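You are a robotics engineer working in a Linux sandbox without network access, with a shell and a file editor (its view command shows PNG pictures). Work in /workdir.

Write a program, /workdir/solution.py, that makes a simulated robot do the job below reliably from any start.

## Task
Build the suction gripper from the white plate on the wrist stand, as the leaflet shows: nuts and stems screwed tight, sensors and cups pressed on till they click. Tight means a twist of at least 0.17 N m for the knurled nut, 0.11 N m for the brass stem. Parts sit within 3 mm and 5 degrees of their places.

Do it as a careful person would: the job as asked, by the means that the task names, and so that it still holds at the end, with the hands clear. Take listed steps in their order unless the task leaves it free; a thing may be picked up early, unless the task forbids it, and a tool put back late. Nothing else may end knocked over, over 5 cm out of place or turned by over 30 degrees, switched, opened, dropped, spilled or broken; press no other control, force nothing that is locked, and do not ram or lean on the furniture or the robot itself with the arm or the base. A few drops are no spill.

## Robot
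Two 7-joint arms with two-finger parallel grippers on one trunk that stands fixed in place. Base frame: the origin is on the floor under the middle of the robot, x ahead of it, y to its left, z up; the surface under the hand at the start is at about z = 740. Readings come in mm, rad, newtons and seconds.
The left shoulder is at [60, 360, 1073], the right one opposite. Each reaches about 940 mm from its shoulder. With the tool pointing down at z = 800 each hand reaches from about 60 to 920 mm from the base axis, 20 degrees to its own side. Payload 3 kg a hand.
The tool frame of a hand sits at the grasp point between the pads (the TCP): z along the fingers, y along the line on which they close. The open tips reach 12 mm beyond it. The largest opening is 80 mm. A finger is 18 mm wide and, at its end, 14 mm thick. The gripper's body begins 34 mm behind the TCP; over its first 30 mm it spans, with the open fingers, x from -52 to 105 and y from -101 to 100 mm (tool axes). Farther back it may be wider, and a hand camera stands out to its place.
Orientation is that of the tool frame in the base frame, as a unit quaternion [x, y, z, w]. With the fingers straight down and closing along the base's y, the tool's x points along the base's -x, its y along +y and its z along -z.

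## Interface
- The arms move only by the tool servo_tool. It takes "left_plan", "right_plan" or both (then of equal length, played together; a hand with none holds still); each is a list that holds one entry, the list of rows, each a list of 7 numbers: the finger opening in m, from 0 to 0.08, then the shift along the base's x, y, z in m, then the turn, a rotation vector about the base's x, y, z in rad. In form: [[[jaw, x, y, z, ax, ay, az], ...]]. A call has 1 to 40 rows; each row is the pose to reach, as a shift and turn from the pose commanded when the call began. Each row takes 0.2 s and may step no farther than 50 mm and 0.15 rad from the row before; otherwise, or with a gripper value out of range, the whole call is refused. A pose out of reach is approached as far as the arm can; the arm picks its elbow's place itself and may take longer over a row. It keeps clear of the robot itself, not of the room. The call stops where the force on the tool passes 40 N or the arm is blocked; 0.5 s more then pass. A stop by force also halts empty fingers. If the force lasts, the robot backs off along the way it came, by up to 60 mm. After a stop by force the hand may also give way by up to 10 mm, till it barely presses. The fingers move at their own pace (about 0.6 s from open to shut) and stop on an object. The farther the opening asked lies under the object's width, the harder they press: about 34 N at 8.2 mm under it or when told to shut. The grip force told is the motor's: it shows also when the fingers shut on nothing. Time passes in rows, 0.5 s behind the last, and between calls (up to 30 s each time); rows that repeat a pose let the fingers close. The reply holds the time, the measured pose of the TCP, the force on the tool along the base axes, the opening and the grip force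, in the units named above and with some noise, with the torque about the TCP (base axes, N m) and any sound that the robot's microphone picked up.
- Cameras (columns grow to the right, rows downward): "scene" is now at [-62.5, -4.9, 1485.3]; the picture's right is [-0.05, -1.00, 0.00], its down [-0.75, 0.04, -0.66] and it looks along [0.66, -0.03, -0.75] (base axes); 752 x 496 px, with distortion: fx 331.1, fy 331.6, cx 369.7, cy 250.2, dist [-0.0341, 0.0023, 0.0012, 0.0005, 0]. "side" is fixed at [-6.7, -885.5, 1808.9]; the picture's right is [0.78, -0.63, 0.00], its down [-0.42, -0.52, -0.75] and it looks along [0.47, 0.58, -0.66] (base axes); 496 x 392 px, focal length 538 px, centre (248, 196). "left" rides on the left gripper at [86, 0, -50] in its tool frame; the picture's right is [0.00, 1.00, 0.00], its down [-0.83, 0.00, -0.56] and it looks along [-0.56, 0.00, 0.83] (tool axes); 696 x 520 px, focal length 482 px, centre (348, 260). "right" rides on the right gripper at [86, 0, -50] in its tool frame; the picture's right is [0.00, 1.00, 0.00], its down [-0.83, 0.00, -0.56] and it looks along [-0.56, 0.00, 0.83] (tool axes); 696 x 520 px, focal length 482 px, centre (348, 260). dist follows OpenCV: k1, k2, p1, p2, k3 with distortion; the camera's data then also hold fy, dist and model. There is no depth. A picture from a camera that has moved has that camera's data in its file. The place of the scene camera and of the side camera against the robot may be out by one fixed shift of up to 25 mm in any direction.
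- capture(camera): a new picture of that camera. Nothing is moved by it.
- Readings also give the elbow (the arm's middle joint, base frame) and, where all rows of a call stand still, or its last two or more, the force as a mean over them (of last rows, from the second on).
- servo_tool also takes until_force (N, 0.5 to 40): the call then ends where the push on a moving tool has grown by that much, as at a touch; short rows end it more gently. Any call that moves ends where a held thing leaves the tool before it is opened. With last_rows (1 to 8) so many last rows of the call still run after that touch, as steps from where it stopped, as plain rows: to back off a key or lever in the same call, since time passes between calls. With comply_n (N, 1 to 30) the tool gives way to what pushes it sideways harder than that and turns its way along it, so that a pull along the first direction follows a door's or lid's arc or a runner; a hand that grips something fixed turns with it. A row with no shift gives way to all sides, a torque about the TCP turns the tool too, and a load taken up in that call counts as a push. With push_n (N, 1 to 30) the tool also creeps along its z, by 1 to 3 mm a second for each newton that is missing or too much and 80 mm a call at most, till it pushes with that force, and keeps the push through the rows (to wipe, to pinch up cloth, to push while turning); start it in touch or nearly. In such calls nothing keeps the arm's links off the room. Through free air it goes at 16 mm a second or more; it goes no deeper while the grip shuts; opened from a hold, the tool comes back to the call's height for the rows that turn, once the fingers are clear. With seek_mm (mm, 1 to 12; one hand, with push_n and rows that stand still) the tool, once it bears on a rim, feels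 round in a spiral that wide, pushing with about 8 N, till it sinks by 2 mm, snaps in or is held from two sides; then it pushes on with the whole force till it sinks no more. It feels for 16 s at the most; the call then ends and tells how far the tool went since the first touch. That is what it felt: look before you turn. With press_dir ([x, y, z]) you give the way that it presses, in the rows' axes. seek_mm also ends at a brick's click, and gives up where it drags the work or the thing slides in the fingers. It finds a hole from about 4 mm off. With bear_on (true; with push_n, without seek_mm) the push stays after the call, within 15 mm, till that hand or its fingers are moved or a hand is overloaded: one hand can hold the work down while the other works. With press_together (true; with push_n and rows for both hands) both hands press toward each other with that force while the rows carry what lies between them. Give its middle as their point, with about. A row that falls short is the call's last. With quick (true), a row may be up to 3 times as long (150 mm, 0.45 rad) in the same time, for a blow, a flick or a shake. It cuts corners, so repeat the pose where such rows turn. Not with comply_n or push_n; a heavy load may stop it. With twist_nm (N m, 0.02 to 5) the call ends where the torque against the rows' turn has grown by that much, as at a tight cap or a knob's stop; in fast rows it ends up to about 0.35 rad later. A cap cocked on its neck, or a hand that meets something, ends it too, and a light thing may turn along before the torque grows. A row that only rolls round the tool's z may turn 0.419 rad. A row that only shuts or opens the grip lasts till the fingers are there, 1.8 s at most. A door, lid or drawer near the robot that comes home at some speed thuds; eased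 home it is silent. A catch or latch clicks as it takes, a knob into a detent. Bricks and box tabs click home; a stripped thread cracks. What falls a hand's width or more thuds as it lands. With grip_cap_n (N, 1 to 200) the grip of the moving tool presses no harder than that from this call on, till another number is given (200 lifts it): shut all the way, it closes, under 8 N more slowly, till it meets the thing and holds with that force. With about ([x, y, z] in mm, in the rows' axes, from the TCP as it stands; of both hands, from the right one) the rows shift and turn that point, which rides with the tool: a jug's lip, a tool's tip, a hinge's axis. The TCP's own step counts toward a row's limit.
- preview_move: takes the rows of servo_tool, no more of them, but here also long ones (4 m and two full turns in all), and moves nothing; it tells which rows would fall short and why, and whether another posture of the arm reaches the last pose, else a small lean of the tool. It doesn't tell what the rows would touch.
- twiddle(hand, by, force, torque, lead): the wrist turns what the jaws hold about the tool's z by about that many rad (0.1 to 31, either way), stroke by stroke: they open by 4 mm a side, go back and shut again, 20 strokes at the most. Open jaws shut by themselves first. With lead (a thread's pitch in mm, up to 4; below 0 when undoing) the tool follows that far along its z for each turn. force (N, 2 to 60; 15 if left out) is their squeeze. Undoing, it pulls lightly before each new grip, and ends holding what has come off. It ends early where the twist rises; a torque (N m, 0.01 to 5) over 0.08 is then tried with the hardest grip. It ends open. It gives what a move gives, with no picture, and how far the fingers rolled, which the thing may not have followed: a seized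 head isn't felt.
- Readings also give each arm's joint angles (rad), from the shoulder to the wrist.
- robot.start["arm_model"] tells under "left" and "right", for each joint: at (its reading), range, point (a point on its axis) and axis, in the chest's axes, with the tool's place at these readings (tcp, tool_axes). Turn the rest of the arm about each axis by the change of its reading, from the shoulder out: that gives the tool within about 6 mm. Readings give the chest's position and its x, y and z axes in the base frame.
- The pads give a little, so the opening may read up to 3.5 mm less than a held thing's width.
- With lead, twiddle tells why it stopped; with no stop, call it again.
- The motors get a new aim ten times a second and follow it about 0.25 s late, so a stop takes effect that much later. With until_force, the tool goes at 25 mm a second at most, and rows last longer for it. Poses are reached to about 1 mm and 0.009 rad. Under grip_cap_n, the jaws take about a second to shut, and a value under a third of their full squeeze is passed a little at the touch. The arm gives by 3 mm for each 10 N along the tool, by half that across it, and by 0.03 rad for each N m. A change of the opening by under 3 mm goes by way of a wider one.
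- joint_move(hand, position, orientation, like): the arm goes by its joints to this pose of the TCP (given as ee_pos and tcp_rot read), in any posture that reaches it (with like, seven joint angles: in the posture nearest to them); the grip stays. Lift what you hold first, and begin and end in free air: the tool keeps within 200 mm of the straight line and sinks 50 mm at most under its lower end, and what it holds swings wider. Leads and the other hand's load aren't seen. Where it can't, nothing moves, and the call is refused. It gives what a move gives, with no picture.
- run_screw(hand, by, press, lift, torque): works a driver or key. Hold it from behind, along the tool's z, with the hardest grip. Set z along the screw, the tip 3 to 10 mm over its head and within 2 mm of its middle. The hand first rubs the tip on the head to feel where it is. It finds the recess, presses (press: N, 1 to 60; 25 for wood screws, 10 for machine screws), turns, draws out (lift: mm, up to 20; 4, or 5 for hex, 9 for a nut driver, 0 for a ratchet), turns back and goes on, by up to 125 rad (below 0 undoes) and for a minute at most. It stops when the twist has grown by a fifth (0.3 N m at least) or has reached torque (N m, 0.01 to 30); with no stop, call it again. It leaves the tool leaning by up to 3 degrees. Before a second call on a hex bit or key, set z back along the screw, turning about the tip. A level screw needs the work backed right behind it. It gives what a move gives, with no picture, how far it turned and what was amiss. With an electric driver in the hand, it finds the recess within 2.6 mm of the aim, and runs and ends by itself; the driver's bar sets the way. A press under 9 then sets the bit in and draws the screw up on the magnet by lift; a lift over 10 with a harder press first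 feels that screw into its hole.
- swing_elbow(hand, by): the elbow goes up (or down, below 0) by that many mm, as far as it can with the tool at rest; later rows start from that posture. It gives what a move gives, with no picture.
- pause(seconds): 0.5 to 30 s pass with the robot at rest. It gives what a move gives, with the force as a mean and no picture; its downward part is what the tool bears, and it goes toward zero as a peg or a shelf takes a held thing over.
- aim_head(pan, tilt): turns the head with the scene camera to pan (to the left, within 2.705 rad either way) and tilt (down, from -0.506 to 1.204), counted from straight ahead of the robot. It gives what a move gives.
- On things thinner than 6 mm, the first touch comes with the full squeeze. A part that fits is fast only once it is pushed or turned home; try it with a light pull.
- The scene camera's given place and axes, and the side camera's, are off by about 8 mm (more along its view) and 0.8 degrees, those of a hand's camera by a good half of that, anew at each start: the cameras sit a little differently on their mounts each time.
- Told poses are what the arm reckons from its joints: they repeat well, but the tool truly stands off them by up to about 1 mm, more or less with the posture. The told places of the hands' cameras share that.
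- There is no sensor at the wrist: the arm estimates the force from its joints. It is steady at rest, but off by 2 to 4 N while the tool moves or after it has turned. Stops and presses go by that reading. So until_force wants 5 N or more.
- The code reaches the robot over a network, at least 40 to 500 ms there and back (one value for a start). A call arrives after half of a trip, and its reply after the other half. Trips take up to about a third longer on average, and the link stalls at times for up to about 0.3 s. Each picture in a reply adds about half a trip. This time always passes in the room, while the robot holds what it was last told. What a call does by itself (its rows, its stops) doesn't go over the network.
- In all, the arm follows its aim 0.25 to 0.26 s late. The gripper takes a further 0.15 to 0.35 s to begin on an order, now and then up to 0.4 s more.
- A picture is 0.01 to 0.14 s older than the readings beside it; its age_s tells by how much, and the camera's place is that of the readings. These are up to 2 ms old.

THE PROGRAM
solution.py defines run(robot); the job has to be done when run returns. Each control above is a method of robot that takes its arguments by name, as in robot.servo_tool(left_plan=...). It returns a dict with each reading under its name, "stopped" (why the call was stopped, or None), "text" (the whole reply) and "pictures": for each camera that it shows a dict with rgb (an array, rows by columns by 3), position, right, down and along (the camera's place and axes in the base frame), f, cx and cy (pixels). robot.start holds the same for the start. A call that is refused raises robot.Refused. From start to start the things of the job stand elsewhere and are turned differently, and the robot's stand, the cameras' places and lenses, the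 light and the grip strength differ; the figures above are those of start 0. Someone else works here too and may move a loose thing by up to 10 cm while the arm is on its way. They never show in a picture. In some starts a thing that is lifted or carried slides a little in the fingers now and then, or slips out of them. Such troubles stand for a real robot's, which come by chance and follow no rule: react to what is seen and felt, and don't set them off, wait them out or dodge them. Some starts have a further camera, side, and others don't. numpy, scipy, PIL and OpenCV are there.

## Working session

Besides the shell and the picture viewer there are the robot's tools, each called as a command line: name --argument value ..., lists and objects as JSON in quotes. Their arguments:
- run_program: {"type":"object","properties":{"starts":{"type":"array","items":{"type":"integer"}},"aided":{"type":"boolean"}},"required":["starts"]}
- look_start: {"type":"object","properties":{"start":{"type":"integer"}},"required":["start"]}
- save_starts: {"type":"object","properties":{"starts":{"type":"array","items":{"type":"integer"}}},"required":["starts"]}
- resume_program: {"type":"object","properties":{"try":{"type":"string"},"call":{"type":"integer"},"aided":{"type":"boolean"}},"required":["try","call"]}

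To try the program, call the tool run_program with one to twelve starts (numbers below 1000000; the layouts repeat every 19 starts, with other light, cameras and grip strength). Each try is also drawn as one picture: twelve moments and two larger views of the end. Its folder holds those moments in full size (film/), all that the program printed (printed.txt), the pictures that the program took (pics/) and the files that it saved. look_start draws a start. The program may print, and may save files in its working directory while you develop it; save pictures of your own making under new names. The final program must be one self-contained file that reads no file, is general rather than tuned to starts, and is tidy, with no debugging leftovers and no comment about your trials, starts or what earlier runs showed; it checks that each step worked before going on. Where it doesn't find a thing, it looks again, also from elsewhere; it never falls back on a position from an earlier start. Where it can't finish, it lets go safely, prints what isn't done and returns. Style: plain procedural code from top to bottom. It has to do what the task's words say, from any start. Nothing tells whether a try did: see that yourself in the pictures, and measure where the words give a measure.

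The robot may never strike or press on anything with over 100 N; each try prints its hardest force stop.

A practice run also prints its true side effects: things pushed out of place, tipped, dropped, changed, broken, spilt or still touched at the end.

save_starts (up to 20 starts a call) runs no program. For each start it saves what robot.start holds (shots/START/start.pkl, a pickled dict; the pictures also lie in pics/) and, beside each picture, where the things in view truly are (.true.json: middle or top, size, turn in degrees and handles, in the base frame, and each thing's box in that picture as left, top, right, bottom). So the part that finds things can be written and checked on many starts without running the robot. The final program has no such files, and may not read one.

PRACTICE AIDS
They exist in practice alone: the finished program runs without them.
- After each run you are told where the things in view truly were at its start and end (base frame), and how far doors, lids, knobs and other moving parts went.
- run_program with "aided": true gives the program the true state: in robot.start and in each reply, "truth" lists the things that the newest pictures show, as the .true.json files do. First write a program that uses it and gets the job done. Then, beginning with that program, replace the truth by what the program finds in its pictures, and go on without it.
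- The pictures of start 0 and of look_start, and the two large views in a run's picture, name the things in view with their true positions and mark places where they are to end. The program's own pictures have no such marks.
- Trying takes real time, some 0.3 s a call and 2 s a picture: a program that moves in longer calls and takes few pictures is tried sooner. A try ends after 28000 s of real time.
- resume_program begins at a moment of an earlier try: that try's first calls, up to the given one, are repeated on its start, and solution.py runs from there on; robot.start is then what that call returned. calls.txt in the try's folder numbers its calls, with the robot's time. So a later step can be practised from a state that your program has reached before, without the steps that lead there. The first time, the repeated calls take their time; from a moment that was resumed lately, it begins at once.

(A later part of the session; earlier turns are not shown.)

run_program --starts '[0,4,9,13]' --aided true

```text
start 0: the program crashed; ended at 248 s after 154 calls; force stops 0; side effects: vg block is still touched; picture: runs/011_start0/film.png
truly, at the start (base frame, mm): spacer block middle [708.0, -378.0, 749.0], turned -37.0 degrees; white tool plate middle [520.0, -100.0, 756.0], turned -90.0 degrees; knurled nut middle [554.0, 322.0, 747.0], turned 35.0 degrees; knurled nut middle [431.0, -103.0, 747.0], turned 70.0 degrees; brass stem middle [588.0, 63.0, 757.0], turned 93.0 degrees; brass stem middle [731.0, 90.0, 757.0], turned -7.0 degrees; brass stem middle [443.0, 230.0, 757.0], turned 15.0 degrees; brass stem middle [769.0, -49.0, 757.0], turned -20.0 degrees; part sensor middle [750.0, -91.0, 762.0], turned -29.0 degrees; part sensor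 middle [734.0, 355.0, 762.0], turned -154.0 degrees; suction cup middle [644.0, -272.0, 755.0], turned -127.0 degrees; suction cup middle [514.0, -337.0, 755.0], turned 83.0 degrees; suction cup middle [754.0, -200.0, 755.0], turned -4.0 degrees; suction cup middle [796.0, -465.0, 755.0], turned -170.0 degrees; stem holder middle [640.0, 205.0, 748.0], turned -90.0 degrees; plate rest middle [520.0, -100.0, 746.0], turned -90.0 degrees
truly, at the end (base frame, mm): spacer block middle [689.0, -444.0, 749.0], turned -26.0 degrees; white tool plate middle [520.0, -100.0, 756.0], turned -90.0 degrees; knurled nut middle [554.0, 322.0, 747.0], turned 35.0 degrees; knurled nut middle [431.0, -103.0, 747.0], turned 70.0 degrees; brass stem middle [436.0, 126.0, 757.0], turned 93.0 degrees; brass stem middle [508.0, 162.0, 757.0], turned -8.0 degrees; brass stem middle [443.0, 230.0, 757.0], turned 15.0 degrees; brass stem middle [435.0, 37.0, 757.0], turned -21.0 degrees; part sensor middle [436.0, -37.0, 762.0], turned -29.0 degrees; part sensor middle [734.0, 355.0, 762.0], turned -154.0 degrees; suction cup middle [435.0, -252.0, 755.0], turned -128.0 degrees; suction cup middle [514.0, -337.0, 755.0], turned 83.0 degrees; suction cup middle [754.0, -200.0, 755.0], turned -4.0 degrees; suction cup middle [796.0, -465.0, 755.0], turned -170.0 degrees; leaflet middle [932.0, -144.0, 873.0], turned -79.0 degrees; plate rest middle [520.0, -100.0, 746.0], turned -90.0 degrees
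Setback with the spacer: the fingers did not get round the spacer
Traceback (most recent call last):
  File "solution.py", line 1310, in run
    fit_part(*steps[0])
    ~~~~~~~~^^^^^^^^^^^
  File "solution.py", line 1265, in fit_part
    fetch(hand, kind)
    ~~~~~^^^^^^^^^^^^
  File "solution.py", line 1094, in fetch
    return pick_up(*way)
  File "solution.py", line 984, in pick_up
    raise Setback(f"the fingers did not get round the {kind}")
<run_path>.Setback: the fingers did not get round the spacer

During handling of the above exception, another exception occurred:

Traceback (most recent call last):
  File "solution.py", line 1377, in run
    _run(robot)
    ~~~~^^^^^^^
  File "solution.py", line 1314, in run
    dev_setback(setback)  # DEV
    ~~~~~~~~~~~^^^^^^^^^
  File "solution.py", line 1373, in dev_setback
    if DEV["setbacks"] > DEV["max_setbacks"]: raise RuntimeError("dev stop")
                                              ^^^^^^^^^^^^^^^^^^^^^^^^^^^^^^
RuntimeError: dev stop

start 4: the program crashed; ended at 93 s after 49 calls; force stops 0; side effects: none; picture: runs/011_start4/film.png
truly, at the start (base frame, mm): spacer block middle [613.0, -165.0, 749.0], turned 94.0 degrees; white tool plate middle [513.0, -77.0, 756.0], turned -90.0 degrees; knurled nut middle [436.0, 158.0, 747.0], turned -151.0 degrees; knurled nut middle [530.0, 152.0, 747.0], turned -77.0 degrees; brass stem middle [873.0, 232.0, 757.0], turned 23.0 degrees; brass stem middle [726.0, 461.0, 757.0], turned 123.0 degrees; brass stem middle [523.0, 380.0, 757.0], turned 27.0 degrees; brass stem middle [692.0, 108.0, 757.0], turned -147.0 degrees; part sensor middle [724.0, 242.0, 748.0], turned -103.0 degrees; part sensor middle [443.0, 208.0, 762.0], turned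 142.0 degrees; suction cup middle [697.0, -166.0, 755.0], turned 74.0 degrees; suction cup middle [763.0, -49.0, 755.0], turned -8.0 degrees; suction cup middle [639.0, -296.0, 755.0], turned -75.0 degrees; suction cup middle [734.0, -338.0, 755.0], turned -126.0 degrees; plate rest middle [513.0, -77.0, 746.0], turned -90.0 degrees; stem holder middle [646.0, 314.0, 748.0], turned -102.0 degrees
truly, at the end (base frame, mm): spacer block middle [613.0, -165.0, 749.0], turned 94.0 degrees; white tool plate middle [513.0, -77.0, 756.0], turned -90.0 degrees; knurled nut middle [436.0, 158.0, 747.0], turned -151.0 degrees; knurled nut middle [530.0, 152.0, 747.0], turned -77.0 degrees; brass stem middle [873.0, 232.0, 757.0], turned 23.0 degrees; brass stem middle [726.0, 461.0, 757.0], turned 123.0 degrees; brass stem middle [523.0, 380.0, 757.0], turned 27.0 degrees; brass stem middle [692.0, 108.0, 757.0], turned -147.0 degrees; part sensor middle [724.0, 242.0, 748.0], turned -103.0 degrees; part sensor middle [443.0, 208.0, 762.0], turned 142.0 degrees; suction cup middle [697.0, -166.0, 755.0], turned 74.0 degrees; suction cup middle [763.0, -49.0, 755.0], turned -8.0 degrees; suction cup middle [639.0, -296.0, 755.0], turned -75.0 degrees; suction cup middle [734.0, -338.0, 755.0], turned -126.0 degrees; stem holder middle [646.0, 314.0, 748.0], turned -102.0 degrees; leaflet middle [917.0, -24.0, 873.0], turned -86.0 degrees
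Setback with the spacer: the sensor is no longer where it was
Traceback (most recent call last):
  File "solution.py", line 1310, in run
    fit_part(*steps[0])
    ~~~~~~~~^^^^^^^^^^^
  File "solution.py", line 1253, in fit_part
    make_room()
    ~~~~~~~~~^^
  File "solution.py", line 1080, in make_room
    if not awkward or not shift(awkward, SIDE):
                          ~~~~~^^^^^^^^^^^^^^^
  File "solution.py", line 1070, in shift
    inspect(*plan[:3])
    ~~~~~~~^^^^^^^^^^^
  File "solution.py", line 839, in inspect
    raise Setback(f"the {kind} is no longer where it was")
<run_path>.Setback: the sensor is no longer where it was

During handling of the above exception, another exception occurred:

Traceback (most recent call last):
  File "solution.py", line 1377, in run
    _run(robot)
    ~~~~^^^^^^^
  File "solution.py", line 1314, in run
    dev_setback(setback)  # DEV
    ~~~~~~~~~~~^^^^^^^^^
  File "solution.py", line 1373, in dev_setback
    if DEV["setbacks"] > DEV["max_setbacks"]: raise RuntimeError("dev stop")
                                              ^^^^^^^^^^^^^^^^^^^^^^^^^^^^^^
RuntimeError: dev stop

start 9: the program crashed; ended at 173 s after 93 calls; force stops 0; side effects: none; picture: runs/011_start9/film.png
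truly, at the start (base frame, mm): spacer block middle [852.0, -281.0, 749.0], turned -173.0 degrees; white tool plate middle [520.0, 58.0, 756.0], turned -90.0 degrees; knurled nut middle [453.0, 159.0, 747.0], turned 149.0 degrees; knurled nut middle [743.0, 193.0, 747.0], turned -43.0 degrees; brass stem middle [628.0, 476.0, 757.0], turned -160.0 degrees; brass stem middle [404.0, 145.0, 757.0], turned -177.0 degrees; brass stem middle [607.0, 162.0, 757.0], turned -142.0 degrees; brass stem middle [791.0, 190.0, 757.0], turned -124.0 degrees; part sensor middle [660.0, 173.0, 762.0], turned -74.0 degrees; part sensor middle [772.0, 377.0, 762.0], turned 0.0 degrees; suction cup middle [424.0, -94.0, 755.0], turned -20.0 degrees; suction cup middle [661.0, -120.0, 755.0], turned 121.0 degrees; suction cup middle [531.0, -192.0, 755.0], turned 56.0 degrees; suction cup middle [563.0, -337.0, 755.0], turned 101.0 degrees; stem holder middle [640.0, 355.0, 748.0], turned -90.0 degrees; plate rest middle [520.0, 58.0, 746.0], turned -90.0 degrees
truly, at the end (base frame, mm): spacer block middle [852.0, -281.0, 749.0], turned -173.0 degrees; white tool plate middle [520.0, 58.0, 756.0], turned -90.0 degrees; knurled nut middle [453.0, 159.0, 747.0], turned 149.0 degrees; knurled nut middle [436.0, 252.0, 747.0], turned -43.0 degrees; brass stem middle [628.0, 476.0, 757.0], turned -160.0 degrees; brass stem middle [404.0, 145.0, 757.0], turned -177.0 degrees; brass stem middle [635.0, 180.0, 749.0], turned 59.0 degrees; brass stem middle [791.0, 190.0, 757.0], turned -124.0 degrees; part sensor middle [437.0, 72.0, 762.0], turned -74.0 degrees; part sensor middle [772.0, 377.0, 762.0], turned 0.0 degrees; suction cup middle [424.0, -94.0, 755.0], turned -20.0 degrees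; suction cup middle [661.0, -120.0, 755.0], turned 121.0 degrees; suction cup middle [531.0, -192.0, 755.0], turned 56.0 degrees; suction cup middle [563.0, -337.0, 755.0], turned 101.0 degrees; plate rest middle [520.0, 58.0, 746.0], turned -90.0 degrees; stem holder middle [640.0, 355.0, 748.0], turned -90.0 degrees
Setback with the spacer: the left arm was stopped: stopped in row 1 (left hand): the held thing left the tool; the commanded pose is now the measured one
Traceback (most recent call last):
  File "solution.py", line 1310, in run
    fit_part(*steps[0])
    ~~~~~~~~^^^^^^^^^^^
  File "solution.py", line 1253, in fit_part
    make_room()
    ~~~~~~~~~^^
  File "solution.py", line 1080, in make_room
    if not awkward or not shift(awkward, SIDE):
                          ~~~~~^^^^^^^^^^^^^^^
  File "solution.py", line 1067, in shift
    put_down(plan[0], plan[3])
    ~~~~~~~~^^^^^^^^^^^^^^^^^^
  File "solution.py", line 1018, in put_down
    travel(hand, raised(pose, 30))
    ~~~~~~^^^^^^^^^^^^^^^^^^^^^^^^
  File "solution.py", line 714, in travel
    move(hand, *route(pose_of(hand), goal, max(cell["jaw"][hand], reading(hand, "opening")), cell["things"],
    ~~~~^^^^^^^^^^^^^^^^^^^^^^^^^^^^^^^^^^^^^^^^^^^^^^^^^^^^^^^^^^^^^^^^^^^^^^^^^^^^^^^^^^^^^^^^^^^^^^^^^^^^
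  File "solution.py", line 663, in move
    send(hand, rows_to(hand, poses[:count]), **options)
    ~~~~^^^^^^^^^^^^^^^^^^^^^^^^^^^^^^^^^^^^^^^^^^^^^^^
  File "solution.py", line 643, in send
    raise Setback(f"the {hand} arm was stopped: {cell['reply']['stopped']}")
<run_path>.Setback: the left arm was stopped: stopped in row 1 (left hand): the held thing left the tool; the commanded pose is now the measured one

During handling of the above exception, another exception occurred:

Traceback (most recent call last):
  File "solution.py", line 1377, in run
    _run(robot)
    ~~~~^^^^^^^
  File "solution.py", line 1314, in run
    dev_setback(setback)  # DEV
    ~~~~~~~~~~~^^^^^^^^^
  File "solution.py", line 1373, in dev_setback
    if DEV["setbacks"] > DEV["max_setbacks"]: raise RuntimeError("dev stop")
                                              ^^^^^^^^^^^^^^^^^^^^^^^^^^^^^^
RuntimeError: dev stop

start 13: the program crashed; ended at 277 s after 186 calls; force stops 0; side effects: vg nut1 is still touched; picture: runs/011_start13/film.png
truly, at the start (base frame, mm): spacer block middle [738.0, -209.0, 749.0], turned -8.0 degrees; white tool plate middle [543.0, -87.0, 756.0], turned -85.0 degrees; knurled nut middle [565.0, 195.0, 747.0], turned -5.0 degrees; knurled nut middle [805.0, 75.0, 747.0], turned 144.0 degrees; brass stem middle [561.0, 252.0, 757.0], turned 104.0 degrees; brass stem middle [766.0, 386.0, 757.0], turned 121.0 degrees; brass stem middle [862.0, 198.0, 757.0], turned -172.0 degrees; brass stem middle [602.0, 150.0, 757.0], turned -2.0 degrees; part sensor middle [742.0, 113.0, 762.0], turned 65.0 degrees; part sensor middle [807.0, 165.0, 762.0], turned 141.0 degrees; suction cup middle [828.0, -107.0, 755.0], turned -42.0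 degrees; suction cup middle [512.0, -387.0, 755.0], turned -50.0 degrees; suction cup middle [631.0, -314.0, 755.0], turned 30.0 degrees; suction cup middle [821.0, -352.0, 755.0], turned -143.0 degrees; stem holder middle [690.0, 255.0, 748.0], turned -90.0 degrees; plate rest middle [543.0, -87.0, 746.0], turned -85.0 degrees
truly, at the end (base frame, mm): spacer block middle [710.0, -49.0, 799.0], turned 90.0 degrees; white tool plate middle [711.0, -50.0, 812.0], turned -90.0 degrees; knurled nut middle [565.0, 195.0, 747.0], turned -5.0 degrees; knurled nut middle [711.0, -78.0, 855.0], turned 180.0 degrees; brass stem middle [561.0, 252.0, 757.0], turned 104.0 degrees; brass stem middle [766.0, 386.0, 757.0], turned 121.0 degrees; brass stem middle [616.0, 0.0, 757.0], turned -173.0 degrees; brass stem middle [602.0, 150.0, 757.0], turned -2.0 degrees; part sensor middle [616.0, 72.0, 762.0], turned 65.0 degrees; part sensor middle [807.0, 165.0, 762.0], turned 141.0 degrees; suction cup middle [472.0, -234.0, 755.0], turned -42.0 degrees; suction cup middle [512.0, -387.0, 755.0], turned -50.0 degrees; suction cup middle [631.0, -314.0, 755.0], turned 30.0 degrees; suction cup middle [821.0, -352.0, 755.0], turned -143.0 degrees; plate rest middle [543.0, -87.0, 746.0], turned -85.0 degrees; leaflet middle [977.0, -68.0, 873.0], turned -93.0 degrees
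Setback with the nut: the nut has slid in the fingers
Traceback (most recent call last):
  File "solution.py", line 1310, in run
    fit_part(*steps[0])
    ~~~~~~~~^^^^^^^^^^^
  File "solution.py", line 1267, in fit_part
    insert(hand, pose, seat)
    ~~~~~~^^^^^^^^^^^^^^^^^^
  File "solution.py", line 1182, in insert
    raise Setback(f"the {kind} has slid in the fingers")
<run_path>.Setback: the nut has slid in the fingers

During handling of the above exception, another exception occurred:

Traceback (most recent call last):
  File "solution.py", line 1377, in run
    _run(robot)
    ~~~~^^^^^^^
  File "solution.py", line 1314, in run
    dev_setback(setback)  # DEV
    ~~~~~~~~~~~^^^^^^^^^
  File "solution.py", line 1373, in dev_setback
    if DEV["setbacks"] > DEV["max_setbacks"]: raise RuntimeError("dev stop")
                                              ^^^^^^^^^^^^^^^^^^^^^^^^^^^^^^
RuntimeError: dev stop
```

```bash
cd /workdir/runs; for s in 0 4 9 13; do echo "=== $s"; grep -v -e ' send ' -e ' preview ' 011_start$s/trace.txt | grep '^\[' | cut -c1-330; done
```

```text
=== 0
[34 52s p16] MOUNT right [-2.43  4.43 -5.92] [ 0.   -0.17 -0.14] 0.3157665014206578
[43 75s p20] MOUNT left [-2.73 -0.73  0.67] [ 0.19  0.11 -0.03] 0.1524650488889988
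[43 75s p20] SURVEY plate(520.2,-100.6,752.0 y90.0 t0 s0.93) holder(640.9,203.7,740.0 y89.5 t0 s0.88) stand(659.8,-100.8,740.0 y90.2 t0 s0.90) leaflet(934.4,-146.0,740.0 y100.7 t0 s0.82) spacer(708.2,-378.8,740.0 y143.2 t0 s0.87) rest(520.2,-100.6,740.0 y90.0 t0 s0.00) stem(731.0,89.3,740.0 y-2.7 t0 s0.77) cup(754.2,-200.5,740.0
[43 75s p20] STEP ('spacer', 0) cpu 17
[43 75s p20] AWKWARD stem(731.0,89.3,740.0 y-2.7 t0 s0.77) sensor(749.3,-92.9,740.0 y0.0 t0 s0.77) stem(587.7,62.5,740.0 y31.6 t0 s0.76) stem(768.8,-50.7,740.0 y32.5 t0 s0.76) cup(644.7,-272.5,740.0 y-0.0 t0 s0.91)
[45 75s p20] PLAN ('left', 'stem(731.0,89.3,740.0 y-2.7 t0 s0.77)', array([730.97,  89.29, 762.  ,  -0.05,   0.  ]), array([508.  , 162.  , 762.  ,  -0.05,   0.  ]))
[49 96s p22] INSPECT left stem(731.0,89.3,740.0 y-2.7 t0 s0.77) -> stem(731.3,90.8,739.9 y-7.6 t0 s0.77)
[49 96s p22] AWKWARD sensor(749.3,-92.9,740.0 y0.0 t0 s0.77) stem(587.7,62.5,740.0 y31.6 t0 s0.76) stem(768.8,-50.7,740.0 y32.5 t0 s0.76) cup(644.7,-272.5,740.0 y-0.0 t0 s0.91) stem(731.3,90.8,739.9 y-7.6 t0 s0.77)
[51 96s p22] PLAN ('left', 'stem(731.3,90.8,739.9 y-7.6 t0 s0.77)', array([731.27,  90.76, 761.94,  -0.13,   0.  ]), array([508.  , 162.  , 762.  ,  -0.13,   0.  ]))
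[55 106s p22] GRASP left stem(731.3,90.8,739.9 y-7.6 t0 s0.77) [731.27  90.76 761.94  -0.13   0.  ] load [ 0.07 -0.   22.36] opening 18.4
[58 110s p23] LOAD stem [ 0.07 -0.   22.36] -> [-0.7   0.26 22.55] share 0.59
[60 114s p23] PUT left stem(508.8,162.0,740.0 y-8.0 t0 s0.00) [508.   162.   762.    -0.13   0.  ]
[62 116s p23] AWKWARD sensor(749.3,-92.9,740.0 y0.0 t0 s0.77) stem(587.7,62.5,740.0 y31.6 t0 s0.76) stem(768.8,-50.7,740.0 y32.5 t0 s0.76) cup(644.7,-272.5,740.0 y-0.0 t0 s0.91)
[64 116s p23] PLAN ('left', 'stem(587.7,62.5,740.0 y31.6 t0 s0.76)', array([587.74,  62.54, 762.  ,  -0.5 ,   0.  ]), array([436. , 126. , 762. ,  -0.5,   0. ]))
[68 123s p25] INSPECT left stem(587.7,62.5,740.0 y31.6 t0 s0.76) -> stem(588.6,63.8,739.7 y32.2 t0 s0.80)
[68 123s p25] AWKWARD sensor(749.3,-92.9,740.0 y0.0 t0 s0.77) stem(768.8,-50.7,740.0 y32.5 t0 s0.76) cup(644.7,-272.5,740.0 y-0.0 t0 s0.91) stem(588.6,63.8,739.7 y32.2 t0 s0.80)
[70 123s p25] PLAN ('left', 'stem(588.6,63.8,739.7 y32.2 t0 s0.80)', array([588.62,  63.82, 761.67,  -0.49,   0.  ]), array([436.  , 126.  , 762.  ,  -0.49,   0.  ]))
[73 131s p25] GRASP left stem(588.6,63.8,739.7 y32.2 t0 s0.80) [588.62  63.82 761.67  -0.49   0.  ] load [ 0.29  0.   21.63] opening 18.4
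[76 135s p26] LOAD stem [ 0.29  0.   21.63] -> [-0.89  0.31 21.72] share 0.55
[78 138s p26] PUT left stem(437.2,125.9,740.0 y31.3 t0 s0.00) [436.   126.   762.    -0.49   0.  ]
[80 141s p26] AWKWARD sensor(749.3,-92.9,740.0 y0.0 t0 s0.77) stem(768.8,-50.7,740.0 y32.5 t0 s0.76) cup(644.7,-272.5,740.0 y-0.0 t0 s0.91)
[83 146s p26] PLAN ('right', 'cup(644.7,-272.5,740.0 y-0.0 t0 s0.91)', array([ 644.73, -272.55,  765.  ,    0.26,    0.  ]), array([ 436.  , -252.  ,  765.  ,    0.26,    0.  ]))
[87 153s p28] INSPECT right cup(644.7,-272.5,740.0 y-0.0 t0 s0.91) -> cup(644.5,-272.1,740.6 y0.0 t0 s0.94)
[87 153s p28] AWKWARD sensor(749.3,-92.9,740.0 y0.0 t0 s0.77) stem(768.8,-50.7,740.0 y32.5 t0 s0.76) cup(644.5,-272.1,740.6 y0.0 t0 s0.94)
[89 153s p28] PLAN ('right', 'cup(644.5,-272.1,740.6 y0.0 t0 s0.94)', array([ 644.47, -272.09,  765.57,    0.26,    0.  ]), array([ 436.  , -252.  ,  765.  ,    0.26,    0.  ]))
[92 161s p28] GRASP right cup(644.5,-272.1,740.6 y0.0 t0 s0.94) [ 644.47 -272.09  765.57    0.26    0.  ] load [ 0.05  0.   24.53] opening 35.0
[95 165s p29] LOAD cup [ 0.05  0.   24.53] -> [-0.22  0.34 24.63] share 0.7
[97 168s p29] PUT right cup(435.6,-251.8,740.0 y-0.1 t0 s0.00) [ 436.   -252.    765.      0.26    0.  ]
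[99 171s p29] AWKWARD sensor(749.3,-92.9,740.0 y0.0 t0 s0.77) stem(768.8,-50.7,740.0 y32.5 t0 s0.76)
[101 171s p29] PLAN ('right', 'sensor(749.3,-92.9,740.0 y0.0 t0 s0.77)', array([749.32, -92.91, 772.  ,   0.79,   0.  ]), array([436.  , -36.  , 772.  ,   0.79,   0.  ]))
[105 178s p31] INSPECT right sensor(749.3,-92.9,740.0 y0.0 t0 s0.77) -> sensor(750.5,-91.0,740.1 y0.0 t0 s0.83)
[105 178s p31] AWKWARD stem(768.8,-50.7,740.0 y32.5 t0 s0.76) sensor(750.5,-91.0,740.1 y0.0 t0 s0.83)
[107 178s p31] PLAN ('right', 'sensor(750.5,-91.0,740.1 y0.0 t0 s0.83)', array([750.5 , -90.96, 772.09,   0.79,   0.  ]), array([436.  , -36.  , 772.  ,   0.79,   0.  ]))
[110 185s p31] GRASP right sensor(750.5,-91.0,740.1 y0.0 t0 s0.83) [750.5  -90.96 772.09   0.79   0.  ] load [-0.24  0.   31.81] opening 15.0
[113 191s p32] LOAD sensor [-0.24  0.   31.81] -> [-0.53  0.64 31.98] share 0.84
[115 194s p32] PUT right sensor(436.2,-35.7,740.0 y0.0 t0 s0.00) [436.   -36.   772.     0.79   0.  ]
[117 197s p32] AWKWARD stem(768.8,-50.7,740.0 y32.5 t0 s0.76)
[119 197s p32] PLAN ('right', 'stem(768.8,-50.7,740.0 y32.5 t0 s0.76)', array([768.83, -50.71, 762.  ,   0.57,   0.  ]), array([436.  ,  54.  , 762.  ,   0.57,   0.  ]))
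[123 204s p34] INSPECT right stem(768.8,-50.7,740.0 y32.5 t0 s0.76) -> stem(770.0,-48.4,740.0 y39.3 t0 s0.76)
[123 204s p34] AWKWARD stem(770.0,-48.4,740.0 y39.3 t0 s0.76)
[125 204s p34] PLAN ('right', 'stem(770.0,-48.4,740.0 y39.3 t0 s0.76)', array([769.96, -48.44, 761.95,  -0.36,   0.25]), array([436.  ,  36.  , 762.  ,  -0.36,   0.25]))
[129 211s p36] INSPECT right stem(770.0,-48.4,740.0 y39.3 t0 s0.76) -> stem(770.2,-48.9,739.9 y39.2 t0 s0.76)
[129 211s p36] AWKWARD stem(770.2,-48.9,739.9 y39.2 t0 s0.76)
[131 211s p36] PLAN ('right', 'stem(770.2,-48.9,739.9 y39.2 t0 s0.76)', array([770.15, -48.95, 761.95,  -0.36,   0.25]), array([436.  ,  36.  , 762.  ,  -0.36,   0.25]))
[134 218s p36] GRASP right stem(770.2,-48.9,739.9 y39.2 t0 s0.76) [770.15 -48.95 761.95  -0.36   0.25] load [ 5.24  0.   20.49] opening 18.4
[137 223s p37] LOAD stem [ 5.24  0.   20.49] -> [ 4.49  0.64 20.7 ] share 0.71
[139 226s p37] PUT right stem(436.8,36.8,740.0 y38.2 t0 s0.00) [436.    36.   762.    -0.36   0.25]
[141 229s p37] AWKWARD
[146 237s p39] SEAT spacer(660.5,-99.8,789.0 y89.7 t0 s0.00) 0.62
[151 244s p41] INSPECT right spacer(708.2,-378.8,740.0 y143.2 t0 s0.87) -> spacer(708.2,-378.1,740.3 y143.3 t0 s0.55)
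[154 248s p41] SETBACK the fingers did not get round the spacer Traceback (most recent call last):
=== 4
[34 50s p16] MOUNT right [-2.64  0.65  1.15] [ 0.18 -0.31 -0.24] 0.22223125714840875
[43 72s p20] MOUNT left [ 0.11 -2.03 -3.11] [-0.16  0.07  0.04] 0.2656111895371289
[43 72s p20] SURVEY plate(512.4,-77.8,752.0 y90.3 t0 s0.91) holder(646.3,314.3,740.0 y78.2 t0 s0.88) stand(660.3,0.1,740.0 y90.3 t0 s0.88) leaflet(919.3,-23.1,740.0 y93.6 t0 s0.84) spacer(613.1,-164.7,740.0 y93.7 t0 s0.77) rest(512.4,-77.8,740.0 y90.3 t0 s0.00) nut(437.2,158.8,740.0 y0.0 t0 s0.63) cup(696.7,-165.4,740.0 y-0.0 t0
[43 72s p20] STEP ('spacer', 0) cpu 15
[43 72s p20] AWKWARD cup(696.7,-165.4,740.0 y-0.0 t0 s0.85) stem(692.0,108.1,740.0 y-11.4 t0 s0.71) nut(530.6,152.6,740.0 y-0.0 t0 s0.63) sensor(704.2,248.5,748.0 y-15.0 t90 s0.51) cup(763.0,-48.1,740.0 y-0.0 t0 s0.80) stem(874.5,233.4,740.0 y16.6 t0 s0.79)
[45 72s p20] PLAN ('left', 'sensor(704.2,248.5,748.0 y-15.0 t90 s0.51)', array([736.1 , 239.94, 754.2 ,  -0.26,   0.  ]), array([428.57,  82.58, 754.2 ,  -2.36,   0.  ]))
[49 92s p22] INSPECT left sensor(704.2,248.5,748.0 y-15.0 t90 s0.51) -> sensor(702.2,246.8,747.5 y-14.9 t90 s0.41)
[49 92s p22] SETBACK the sensor is no longer where it was Traceback (most recent call last):
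=== 9
[34 57s p16] MOUNT right [3.96 2.86 4.84] [-0.13  0.07  0.1 ] 0.2836263971966324
[43 80s p20] MOUNT left [ 1.61  1.53 -6.95] [ 0.48 -0.08  0.01] 0.3005029094779706
[43 80s p20] SURVEY plate(520.6,57.6,752.0 y89.9 t0 s0.92) holder(641.6,354.8,740.0 y89.8 t0 s0.90) stand(660.9,49.5,740.0 y89.8 t0 s0.90) leaflet(934.2,67.8,740.0 y93.5 t0 s0.84) spacer(852.5,-281.8,740.0 y6.7 t0 s0.82) rest(520.6,57.6,740.0 y89.9 t0 s0.00) stem(607.8,162.3,740.0 y38.3 t0 s0.79) nut(454.0,158.8,740.0 y0.0 t0 s0
[43 80s p20] STEP ('spacer', 0) cpu 17
[43 80s p20] AWKWARD stem(607.8,162.3,740.0 y38.3 t0 s0.79) nut(744.3,192.1,740.0 y-0.0 t0 s0.78) sensor(661.0,172.1,740.0 y0.0 t0 s0.84) cup(661.3,-120.6,740.0 y-0.0 t0 s0.87) stem(792.7,188.6,740.0 y4.4 t0 s0.78)
[45 80s p20] PLAN ('left', 'nut(744.3,192.1,740.0 y-0.0 t0 s0.78)', array([744.28, 192.09, 755.  ,  -0.26,   0.  ]), array([436.  , 252.  , 755.  ,  -0.26,   0.  ]))
[49 102s p22] INSPECT left nut(744.3,192.1,740.0 y-0.0 t0 s0.78) -> nut(744.0,192.4,739.2 y-0.0 t0 s0.89)
[49 102s p22] AWKWARD stem(607.8,162.3,740.0 y38.3 t0 s0.79) sensor(661.0,172.1,740.0 y0.0 t0 s0.84) cup(661.3,-120.6,740.0 y-0.0 t0 s0.87) stem(792.7,188.6,740.0 y4.4 t0 s0.78) nut(744.0,192.4,739.2 y-0.0 t0 s0.89)
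[51 102s p22] PLAN ('left', 'nut(744.0,192.4,739.2 y-0.0 t0 s0.89)', array([744.  , 192.42, 754.21,  -0.26,   0.  ]), array([436.  , 252.  , 755.  ,  -0.26,   0.  ]))
[54 111s p22] GRASP left nut(744.0,192.4,739.2 y-0.0 t0 s0.89) [744.   192.42 754.21  -0.26   0.  ] load [-0.11 -0.   15.29] opening 23.8
[57 116s p23] LOAD nut [-0.11 -0.   15.29] -> [-0.56 -0.15 15.38] share 0.67
[59 120s p23] PUT left nut(436.9,251.9,740.0 y0.0 t0 s0.00) [436.   252.   755.    -0.26   0.  ]
[61 123s p23] AWKWARD stem(607.8,162.3,740.0 y38.3 t0 s0.79) sensor(661.0,172.1,740.0 y0.0 t0 s0.84) cup(661.3,-120.6,740.0 y-0.0 t0 s0.87) stem(792.7,188.6,740.0 y4.4 t0 s0.78)
[63 123s p23] PLAN ('left', 'sensor(661.0,172.1,740.0 y0.0 t0 s0.84)', array([661.02, 172.1 , 772.  ,  -0.79,   0.  ]), array([436.  ,  72.  , 772.  ,  -0.79,   0.  ]))
[67 132s p25] INSPECT left sensor(661.0,172.1,740.0 y0.0 t0 s0.84) -> sensor(660.4,172.4,739.8 y-0.0 t0 s0.80)
[67 132s p25] AWKWARD stem(607.8,162.3,740.0 y38.3 t0 s0.79) cup(661.3,-120.6,740.0 y-0.0 t0 s0.87) stem(792.7,188.6,740.0 y4.4 t0 s0.78) sensor(660.4,172.4,739.8 y-0.0 t0 s0.80)
[69 132s p25] PLAN ('left', 'sensor(660.4,172.4,739.8 y-0.0 t0 s0.80)', array([660.37, 172.4 , 771.78,  -0.52,   0.  ]), array([436.  ,  72.  , 772.  ,  -0.52,   0.  ]))
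[73 143s p25] GRASP left sensor(660.4,172.4,739.8 y-0.0 t0 s0.80) [660.37 172.4  771.78  -0.52   0.  ] load [-0.14 -0.   32.42] opening 15.3
[76 147s p26] LOAD sensor [-0.14 -0.   32.42] -> [-0.89 -0.03 32.27] share 0.72
[78 151s p26] PUT left sensor(437.2,71.5,740.0 y-0.5 t0 s0.00) [436.    72.   772.    -0.52   0.  ]
[80 154s p26] AWKWARD stem(607.8,162.3,740.0 y38.3 t0 s0.79) cup(661.3,-120.6,740.0 y-0.0 t0 s0.87) stem(792.7,188.6,740.0 y4.4 t0 s0.78)
[82 154s p26] PLAN ('left', 'stem(607.8,162.3,740.0 y38.3 t0 s0.79)', array([607.81, 162.28, 762.  ,  -1.43,   0.  ]), array([436.  ,   0.  , 762.  ,  -1.43,   0.  ]))
[86 162s p28] INSPECT left stem(607.8,162.3,740.0 y38.3 t0 s0.79) -> stem(607.3,161.5,739.8 y40.0 t0 s0.73)
[86 162s p28] AWKWARD cup(661.3,-120.6,740.0 y-0.0 t0 s0.87) stem(792.7,188.6,740.0 y4.4 t0 s0.78) stem(607.3,161.5,739.8 y40.0 t0 s0.73)
[88 162s p28] PLAN ('left', 'stem(607.3,161.5,739.8 y40.0 t0 s0.73)', array([607.29, 161.53, 761.76,  -1.4 ,   0.  ]), array([436. ,   0. , 762. ,  -1.4,   0. ]))
[91 170s p28] GRASP left stem(607.3,161.5,739.8 y40.0 t0 s0.73) [607.29 161.53 761.76  -1.4    0.  ] load [ 0.29  0.   21.74] opening 18.4
[93 172s p28] SETBACK the left arm was stopped: stopped in row 1 (left hand): the held thing left the tool; the commanded pose is now the measured one )
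=== 13
[34 49s p16] MOUNT right [-2.03  0.98  0.24] [ 0.14 -0.3  -0.19] 0.26390339918401423
[43 71s p20] MOUNT left [-1.58 -1.87  3.32] [-0.17 -0.35 -0.23] 0.23787767097374182
[43 71s p20] SURVEY plate(542.9,-87.4,752.0 y95.1 t0 s0.87) holder(689.7,254.2,740.0 y89.9 t0 s0.90) stand(710.0,-50.8,740.0 y90.0 t0 s0.89) leaflet(979.2,-68.8,740.0 y86.8 t0 s0.64) spacer(738.3,-210.0,740.0 y172.2 t0 s0.78) rest(542.9,-87.4,740.0 y95.1 t0 s0.00) stem(601.9,148.8,740.0 y-1.7 t0 s0.78) sensor(742.4,112.0,740.0 y
[43 71s p20] STEP ('spacer', 0) cpu 16
[43 71s p20] AWKWARD sensor(742.4,112.0,740.0 y-0.0 t0 s0.83) nut(805.5,73.5,740.0 y0.0 t0 s0.76) cup(827.9,-108.3,740.0 y-0.0 t0 s0.86) stem(862.0,197.3,740.0 y14.0 t0 s0.78)
[45 71s p20] PLAN ('left', 'sensor(742.4,112.0,740.0 y-0.0 t0 s0.83)', array([742.37, 111.97, 772.  ,  -0.26,   0.  ]), array([616.  ,  72.  , 772.  ,  -0.26,   0.  ]))
[49 89s p22] INSPECT left sensor(742.4,112.0,740.0 y-0.0 t0 s0.83) -> sensor(741.7,112.6,739.5 y-0.0 t0 s0.84)
[49 89s p22] AWKWARD nut(805.5,73.5,740.0 y0.0 t0 s0.76) cup(827.9,-108.3,740.0 y-0.0 t0 s0.86) stem(862.0,197.3,740.0 y14.0 t0 s0.78) sensor(741.7,112.6,739.5 y-0.0 t0 s0.84)
[51 89s p22] PLAN ('left', 'sensor(741.7,112.6,739.5 y-0.0 t0 s0.84)', array([741.74, 112.58, 771.55,  -0.26,   0.  ]), array([616.  ,  72.  , 772.  ,  -0.26,   0.  ]))
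[54 96s p22] GRASP left sensor(741.7,112.6,739.5 y-0.0 t0 s0.84) [741.74 112.58 771.55  -0.26   0.  ] load [-0.03 -0.   31.65] opening 15.0
[57 99s p23] LOAD sensor [-0.03 -0.   31.65] -> [-0.69 -0.34 31.63] share 0.73
[59 102s p23] PUT left sensor(616.7,70.9,740.0 y-0.0 t0 s0.00) [616.    72.   772.    -0.26   0.  ]
[61 106s p23] AWKWARD nut(805.5,73.5,740.0 y0.0 t0 s0.76) cup(827.9,-108.3,740.0 y-0.0 t0 s0.86) stem(862.0,197.3,740.0 y14.0 t0 s0.78)
[63 106s p23] PLAN ('left', 'nut(805.5,73.5,740.0 y0.0 t0 s0.76)', array([805.29,  73.7 , 756.05,  -0.79,   0.25]), array([489.81, 180.19, 756.05,  -0.79,   0.25]))
[67 112s p25] INSPECT left nut(805.5,73.5,740.0 y0.0 t0 s0.76) -> nut(805.7,74.1,739.3 y0.0 t0 s0.83)
[67 112s p25] AWKWARD cup(827.9,-108.3,740.0 y-0.0 t0 s0.86) stem(862.0,197.3,740.0 y14.0 t0 s0.78) nut(805.7,74.1,739.3 y0.0 t0 s0.83)
[69 112s p25] PLAN ('left', 'nut(805.7,74.1,739.3 y0.0 t0 s0.83)', array([805.41,  74.44, 756.05,  -0.79,   0.25]), array([489.69, 180.31, 756.74,  -0.79,   0.25]))
[72 118s p25] GRASP left nut(805.7,74.1,739.3 y0.0 t0 s0.83) [805.41  74.44 756.05  -0.79   0.25] load [ 3.82 -0.   16.86] opening 22.2
[75 123s p26] LOAD nut [ 3.82 -0.   16.86] -> [ 4.9  -0.27 18.68] share 0.57
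[77 126s p26] PUT left nut(489.7,179.9,740.0 y0.1 t0 s0.00) [489.69 180.31 756.74  -0.79   0.25]
[79 129s p26] AWKWARD cup(827.9,-108.3,740.0 y-0.0 t0 s0.86) stem(862.0,197.3,740.0 y14.0 t0 s0.78)
[82 134s p26] PLAN ('right', 'cup(827.9,-108.3,740.0 y-0.0 t0 s0.86)', array([ 827.95, -108.27,  765.  ,    0.26,    0.25]), array([ 472.  , -234.  ,  765.  ,    0.26,    0.25]))
[86 141s p28] INSPECT right cup(827.9,-108.3,740.0 y-0.0 t0 s0.86) -> cup(827.6,-107.2,740.4 y-0.0 t0 s0.90)
[86 141s p28] AWKWARD stem(862.0,197.3,740.0 y14.0 t0 s0.78) cup(827.6,-107.2,740.4 y-0.0 t0 s0.90)
[88 141s p28] PLAN ('right', 'cup(827.6,-107.2,740.4 y-0.0 t0 s0.90)', array([ 827.58, -107.15,  765.37,    0.26,    0.25]), array([ 472.  , -234.  ,  765.  ,    0.26,    0.25]))
[91 148s p28] GRASP right cup(827.6,-107.2,740.4 y-0.0 t0 s0.90) [ 827.58 -107.15  765.37    0.26    0.25] load [ 6.38  0.   24.82] opening 36.5
[94 153s p29] LOAD cup [ 6.38  0.   24.82] -> [ 6.56 -0.2  24.14] share 0.63
[96 156s p29] PUT right cup(471.5,-234.0,740.0 y0.0 t0 s0.00) [ 472.   -234.    765.      0.26    0.25]
[98 158s p29] AWKWARD stem(862.0,197.3,740.0 y14.0 t0 s0.78)
[101 163s p29] PLAN ('left', 'stem(862.0,197.3,740.0 y14.0 t0 s0.78)', array([862.  , 197.27, 762.  ,  -0.02,   0.25]), array([616.  ,   0.  , 762.  ,  -0.02,   0.25]))
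[105 170s p31] INSPECT left stem(862.0,197.3,740.0 y14.0 t0 s0.78) -> stem(862.2,198.0,739.8 y6.0 t0 s0.78)
[105 170s p31] AWKWARD stem(862.2,198.0,739.8 y6.0 t0 s0.78)
[107 170s p31] PLAN ('left', 'stem(862.2,198.0,739.8 y6.0 t0 s0.78)', array([862.21, 198.01, 761.79,   0.1 ,   0.25]), array([616.  ,  -0.  , 762.  ,   0.1 ,   0.25]))
[111 178s p31] GRASP left stem(862.2,198.0,739.8 y6.0 t0 s0.78) [862.21 198.01 761.79   0.1    0.25] load [ 5.43  0.   21.02] opening 18.2
[114 183s p32] LOAD stem [ 5.43  0.   21.02] -> [ 4.59 -0.33 21.05] share 0.53
[116 186s p32] PUT left stem(616.3,-0.7,740.0 y5.8 t0 s0.00) [616.    -0.   762.     0.1    0.25]
[118 188s p32] AWKWARD
[124 201s p34] SEAT spacer(710.0,-49.8,788.9 y89.7 t0 s0.00) 0.67
[129 207s p36] INSPECT right spacer(738.3,-210.0,740.0 y172.2 t0 s0.78) -> spacer(737.9,-209.3,740.1 y172.3 t0 s0.90)
[133 212s p36] GRASP right spacer(737.9,-209.3,740.1 y172.3 t0 s0.90) [ 737.94 -209.33  755.13   -0.13    0.  ] load [-0.03 -0.   14.77] opening 47.8
[136 218s p37] LOAD spacer [-0.03 -0.   14.77] -> [ 1.2  -0.36 14.57] share 0.65
[138 223s p37] TOUCH spacer [ 0.76 -0.13  1.55]
[144 229s p39] ON SEAT spacer(710.4,-48.7,789.1 y89.8 t0 s0.60) off [0.38 1.14 0.22]
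[144 229s p39] STEP ('plate', 0) cpu 30
[144 229s p39] AWKWARD
[149 234s p41] SEAT plate(709.9,-49.4,807.1 y89.7 t0 s0.00) 0.51
[154 238s p43] INSPECT right plate(542.9,-87.4,752.0 y95.1 t0 s0.87) -> plate(542.6,-86.5,751.8 y94.9 t0 s0.96)
[158 244s p43] GRASP right plate(542.6,-86.5,751.8 y94.9 t0 s0.96) [542.56 -86.51 760.83   1.66   0.  ] load [-0.25 -0.    8.77] opening 55.8
[161 247s p44] LOAD plate [-0.25 -0.    8.77] -> [-0.14  0.25  9.54] share 0.72
[163 251s p44] TOUCH plate [ 0.33 -0.22  0.03]
[169 257s p46] ON SEAT plate(710.5,-50.8,808.5 y89.8 t0 s0.71) off [ 0.56 -1.44  1.36]
[169 257s p46] STEP ('nut', -26) cpu 31
[174 261s p48]   plate nut(710.5,-76.2,816.2 y89.8 t0 s0.00)
[174 261s p48] SEAT nut(710.3,-76.1,816.2 y89.8 t0 s0.00) 0.56
[179 267s p50] INSPECT right nut(489.7,179.9,740.0 y0.1 t0 s0.00) -> nut(490.1,180.5,739.5 y0.1 t0 s0.76)
[183 272s p50] GRASP right nut(490.1,180.5,739.5 y0.1 t0 s0.76) [490.13 180.55 754.5    0.79   0.  ] load [ 0.31  0.   14.8 ] opening 22.2
[186 276s p51] LOAD nut [ 0.31  0.   14.8 ] -> [ 0.98 -0.21 17.2 ] share 0.58
[186 276s p51] SETBACK the nut has slid in the fingers Traceback (most recent call last):
```

```bash
cd /workdir/runs; tail -n 22 011_start0/trace.txt | grep '^\[' | cut -c1-400; echo; tail -n 24 011_start9/trace.txt | grep '^\[' | cut -c1-420; echo; sed -n '/STEP (.plate/,$p' 011_start13/trace.txt | grep '^\[' | cut -c1-300; cat /workdir/dev/off.py; ls 011_start0/pics | tail -5
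```

```text
[145 237s p38] send right 5 {} [ 659.9 -101.   894.9] off [-0.07  0.2   0.1 ] 0.002 F [ 0.7  3.5 -4.7] Tz -0.21 open 70.4 0.1 
[146 237s p39] SEAT spacer(660.5,-99.8,789.0 y89.7 t0 s0.00) 0.62
[147 237s p39] preview right [ 708.17 -378.78  755.     -0.64    0.  ] 8 every row is in reach
[148 242s p39] send right 20 {} [ 740.2 -403.1  864.5] off [0.   0.37 0.5 ] 0.003 F [-3.2 -1.3  1.1] Tz 0.06 open 70.4 0.1 
[150 244s p40] send right 5 {} [ 707.8 -379.   805.2] off [ 0.37  0.22 -0.2 ] 0.003 F [-1.9 -0.6  2.4] Tz 0.2 open 70.4 0.0 
[151 244s p41] INSPECT right spacer(708.2,-378.8,740.0 y143.2 t0 s0.87) -> spacer(708.2,-378.1,740.3 y143.3 t0 s0.55)
[152 244s p41] preview right [ 708.17 -378.11  755.28   -0.64    0.  ] 4 every row is in reach
[153 246s p41] send right 2 {} [ 708.4 -378.3  791.2] off [-0.23  0.19  0.08] 0.003 F [-2.8 -0.1  1.6] Tz 0.03 open 70.4 0.1 
[154 248s p41] send right 2 {'until_force': 12} [ 708.7 -378.   770.3] off [ -0.53  -0.11 -15.02] 0.004 F [-0.5  0.5  0.7] Tz 0.11 open 70.4 0.1 ["stopped in row 1 (right hand): the force on the tool changed by as much as was asked; the commanded pose now lies on the row's line, as far along as the tool got"]
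[154 248s p41] SETBACK the fingers did not get round the spacer Traceback (most recent call last):

[88 162s p28] PLAN ('left', 'stem(607.3,161.5,739.8 y40.0 t0 s0.73)', array([607.29, 161.53, 761.76,  -1.4 ,   0.  ]), array([436. ,   0. , 762. ,  -1.4,   0. ]))
[89 166s p28] send left 2 {} [607.7 162.1 797.9] off [-0.41 -0.57 -0.14] 0.003 F [ 0.2 -2.5  2.3] Tz 0.06 open 33.3 0.0 
[90 168s p28] send left 2 {'until_force': 12} [606.9 161.2 761.5] off [0.39 0.33 0.26] 0.003 F [0.6 0.2 0.4] Tz -0.05 open 33.3 0.0 
[91 170s p28] send left 1 {'grip_cap_n': 200} [606.9 161.3 761.6] off [0.27 0.13 0.08] 0.008 F [ 1.1  0.5 -0.3] Tz -0.07 open 18.4 20.4 
[91 170s p28] GRASP left stem(607.3,161.5,739.8 y40.0 t0 s0.73) [607.29 161.53 761.76  -1.4    0.  ] load [ 0.29  0.   21.74] opening 18.4
[92 172s p28] send left 4 {} [607.8 161.7 816.5] off [-0.51 -0.17  0.26] 0.007 F [ 0.6 -0.2 -0.1] Tz -0.09 open 0.0 14.7 
[93 172s p28] send left 9 {} [607.1 161.1 816.6] off [-171.1 -161.1  -24.6] 0.007 F [ 0.  -0.5 -0.7] Tz -0.05 open 0.0 15.4 ['stopped in row 1 (left hand): the held thing left the tool; the commanded pose is now the measured one']
[93 172s p28] SETBACK the left arm was stopped: stopped in row 1 (left hand): the held thing left the tool; the commanded pose is now the measured one )

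[144 229s p39] STEP ('plate', 0) cpu 30
[144 229s p39] AWKWARD
[145 229s p39] preview right [710.05 -50.81 817.     1.57   0.  ] 4 every row is in reach
[146 232s p39] send right 5 {} [709.9 -10.5 967.6] off [ 0.15 -0.31 -0.6 ] 0.003 F [-0.9  0.3  0. ] Tz -0.14 open 77.8 0.2 
[148 234s p40] send right 5 {} [709.8 -51.  907. ] off [0.25 0.19 0.  ] 0.004 F [-0.1  0.5  0.2] Tz -0.04 open 77.8 0.0 
[149 234s p41] SEAT plate(709.9,-49.4,807.1 y89.7 t0 s0.00) 0.51
[150 234s p41] preview right [542.9  -87.4  761.     1.66   0.  ] 6 every row is in reach
[151 236s p41] send right 7 {} [538.9 -47.7 870.7] off [0.42 0.14 0.3 ] 0.003 F [ 1.2  0.3 -2.5] Tz -0.12 open 77.8 0.1 
[153 238s p42] send right 5 {} [542.7 -86.9 811.1] off [ 0.2 -0.5 -0.1] 0.003 F [0.8 0.8 1.1] Tz -0.15 open 77.8 0.0 
[154 238s p43] INSPECT right plate(542.9,-87.4,752.0 y95.1 t0 s0.87) -> plate(542.6,-86.5,751.8 y94.9 t0 s0.96)
[155 238s p43] preview right [542.56 -86.51 760.83   1.66   0.  ] 4 every row is in reach
[156 240s p43] send right 2 {} [543.  -87.1 797.3] off [-0.44  0.59 -0.47] 0.006 F [1.  1.6 0.4] Tz -0.11 open 77.8 0.1 
[157 242s p43] send right 2 {'until_force': 12} [542.5 -86.8 760.6] off [0.06 0.29 0.23] 0.006 F [ 0.1 -1.5 -1. ] Tz -0.14 open 77.8 0.1 
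[158 244s p43] send right 1 {'grip_cap_n': 200} [542.6 -86.4 760.9] off [-0.06 -0.2  -0.14] 0.004 F [-0.1 -1.6 -1. ] Tz 0.21 open 55.8 32.6 
[158 244s p43] GRASP right plate(542.6,-86.5,751.8 y94.9 t0 s0.96) [542.56 -86.51 760.83   1.66   0.  ] load [-0.25 -0.    8.77] opening 55.8
[159 245s p43] send right 4 {} [542.2 -87.1 816. ] off [ 0.36  0.59 -0.17] 0.005 F [-1.6 -1.  -4.3] Tz -0.06 open 55.8 33.2 
[160 247s p43] send right 7 {} [710.  -50.9 858.7] off [0.05 0.09 0.3 ] 0.003 F [-0.1 -1.2 -4.2] Tz -0.03 open 55.8 33.3 
[161 247s p44] LOAD plate [-0.25 -0.    8.77] -> [-0.14  0.25  9.54] share 0.72
[162 249s p44] send right 3 {} [710.1 -49.9 840.8] off [ 0.07  0.39 -0.13] 0.003 F [-0.4 -0.3 -2.9] Tz 0.06 open 55.8 32.8 
[163 251s p44] send right 8 {'until_force': 8} [710.5 -49.7 816.7] off [-0.33  0.19 -1.53] 0.004 F [ 0.3 -1.6 -0.6] Tz 0.01 open 55.8 32.7 
[163 251s p44] TOUCH plate [ 0.33 -0.22  0.03]
[164 252s p44] send right 1 {} [710.6 -49.5 814.7] off [-0.33 -0.07  0.93] 0.003 F [ 0.9 -1.5  0.3] Tz -0.08 open 77.8 0.1 
[165 254s p44] send right 3 {} [710.1 -48.7 870.5] off [ 0.27 -0.77 -0.15] 0.002 F [ 0.7 -1.9 -1.7] Tz 0.02 open 77.8 0.1 
[166 256s p44] send right 6 {} [710.5 -10.5 966.8] off [-0.45 -0.31  0.2 ] 0.006 F [ 0.2  0.  -1.5] Tz -0.05 open 77.8 0.0 
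[168 257s p45] send right 5 {} [710.5 -50.8 907.2] off [-0.45 -0.01 -0.2 ] 0.006 F [-0.1 -0.1 -2.4] Tz -0.07 open 77.8 0.0 
[169 257s p46] ON SEAT plate(710.5,-50.8,808.5 y89.8 t0 s0.71) off [ 0.56 -1.44  1.36]
[169 257s p46] STEP ('nut', -26) cpu 31
[170 257s p46] preview right [710.39 -76.81 831.     1.57   0.  ] 6 every row is in reach
[171 260s p46] send right 4 {} [710.6 -36.7 940.8] off [-0.07 -0.11  0.2 ] 0.007 F [ 0.  -1.5 -1.7] Tz -0.11 open 36.0 0.2 
[173 261s p47] send right 5 {} [710.5 -77.  880.8] off [-0.11  0.19  0.2 ] 0.004 F [-0.5 -2.1 -2. ] Tz -0.08 open 36.0 0.0 
[174 261s p48]   plate nut(710.5,-76.2,816.2 y89.8 t0 s0.00)
[174 261s p48] SEAT nut(710.3,-76.1,816.2 y89.8 t0 s0.00) 0.56
[175 261s p48] preview right [489.68 179.87 755.     0.79   0.  ] 6 every row is in reach
[176 265s p48] send right 11 {} [518.  208.  865.6] off [-0.1   0.21 -0.6 ] 0.003 F [ 0.9 -2.4 -1.2] Tz -0.2 open 36.0 0.1 
[178 267s p49] send right 5 {} [489.3 180.  804.4] off [ 0.38 -0.13  0.6 ] 0.003 F [ 0.3 -1.2 -2.5] Tz -0.15 open 36.0 0.1 
[179 267s p50] INSPECT right nut(489.7,179.9,740.0 y0.1 t0 s0.00) -> nut(490.1,180.5,739.5 y0.1 t0 s0.76)
[180 267s p50] preview right [490.13 180.55 754.5    0.79   0.  ] 4 every row is in reach
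[181 268s p50] send right 2 {} [489.6 180.3 790.7] off [ 0.53  0.25 -0.2 ] 0.003 F [ 0.5 -1.5 -3.2] Tz -0.18 open 36.0 0.0 
[182 270s p50] send right 2 {'until_force': 12} [490.4 180.7 754.3] off [-0.27 -0.15  0.2 ] 0.003 F [ 0.4 -1.1  2.6] Tz 0.04 open 36.0 0.0 
[183 272s p50] send right 1 {'grip_cap_n': 200} [490.4 180.7 754.1] off [-0.19 -0.11  0.34] 0.002 F [ 0.3 -0.9  2.4] Tz 0.08 open 22.2 33.1 
[183 272s p50] GRASP right nut(490.1,180.5,739.5 y0.1 t0 s0.76) [490.13 180.55 754.5    0.79   0.  ] load [ 0.31  0.   14.8 ] opening 22.2
[184 273s p50] send right 4 {} [489.8 180.6 809.5] off [ 0.33 -0.05 -0.  ] 0.003 F [ 1.2 -1.6 -1.1] Tz -0.07 open 22.2 33.1 
[185 276s p50] send right 12 {} [710.4 -77.  865. ] off [-0.01  0.19  0.  ] 0.006 F [-1.  -0.7  1.9] Tz -0.03 open 22.2 33.3 
[186 276s p51] LOAD nut [ 0.31  0.   14.8 ] -> [ 0.98 -0.21 17.2 ] share 0.58
[186 276s p51] SETBACK the nut has slid in the fingers Traceback (most recent call last):
import glob,pickle,json,time,sys,os
src=''.join(open(f).read() for f in sorted(glob.glob('/workdir/dev/src/[0-9]*.py')))
open('/tmp/sol.py','w').write(src); exec(compile(src,'/tmp/sol.py','exec'))
np.set_printoptions(precision=2,suppress=True,linewidth=200)
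NAMES={'spacer block':'spacer','white tool plate':'plate','knurled nut':'nut','brass stem':'stem','part sensor':'sensor','suction cup':'cup','stem holder':'holder','plate rest':'rest','leaflet':'leaflet'}
def reset():
    cell.clear(); cell.update(tint={},mount={h:np.zeros(6) for h in SIDE},things=[])
def loadv(path,h):
    r=pickle.load(open(path,'rb')); v=make_view(h,r['pictures'][h]); v['raw']=r['pictures'][h]['rgb']; v['truth']=r.get('truth',[]); return v
def draw(v,items,c,rad,size=300):
    k=3; im=cv2.resize((255*(v['raw']/255.)**.7).astype(np.uint8),None,fx=k,fy=k,interpolation=cv2.INTER_CUBIC)
    r=int(rad*pixels_per_mm(v,c)*k); m=(project(v,c)+.5)*k-.5
    out=cv2.resize(cv2.getRectSubPix(im,(2*r,2*r),tuple(m)),(size,size),interpolation=cv2.INTER_AREA if 2*r>size else cv2.INTER_CUBIC)
    for t,pieces in items:
        loc,_=outline(v,t,pieces)
        for p in project(v,placed(t,loc)):
            q=((p+.5)*k-.5-m)*size/(2*r)+size/2-.5; cv2.circle(out,tuple(np.round(q).astype(int)),1,(255,0,255),-1)
    return out[...,::-1]
def sheet(ims,n,path='/tmp/a.png'):
    ims=list(ims)
    while len(ims)%n: ims.append(ims[0]*0)
    cv2.imwrite(path,np.vstack([np.hstack(ims[i:i+n]) for i in range(0,len(ims),n)]))
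173_right.png
176_right.json
176_right.png
178_right.json
178_right.png
```

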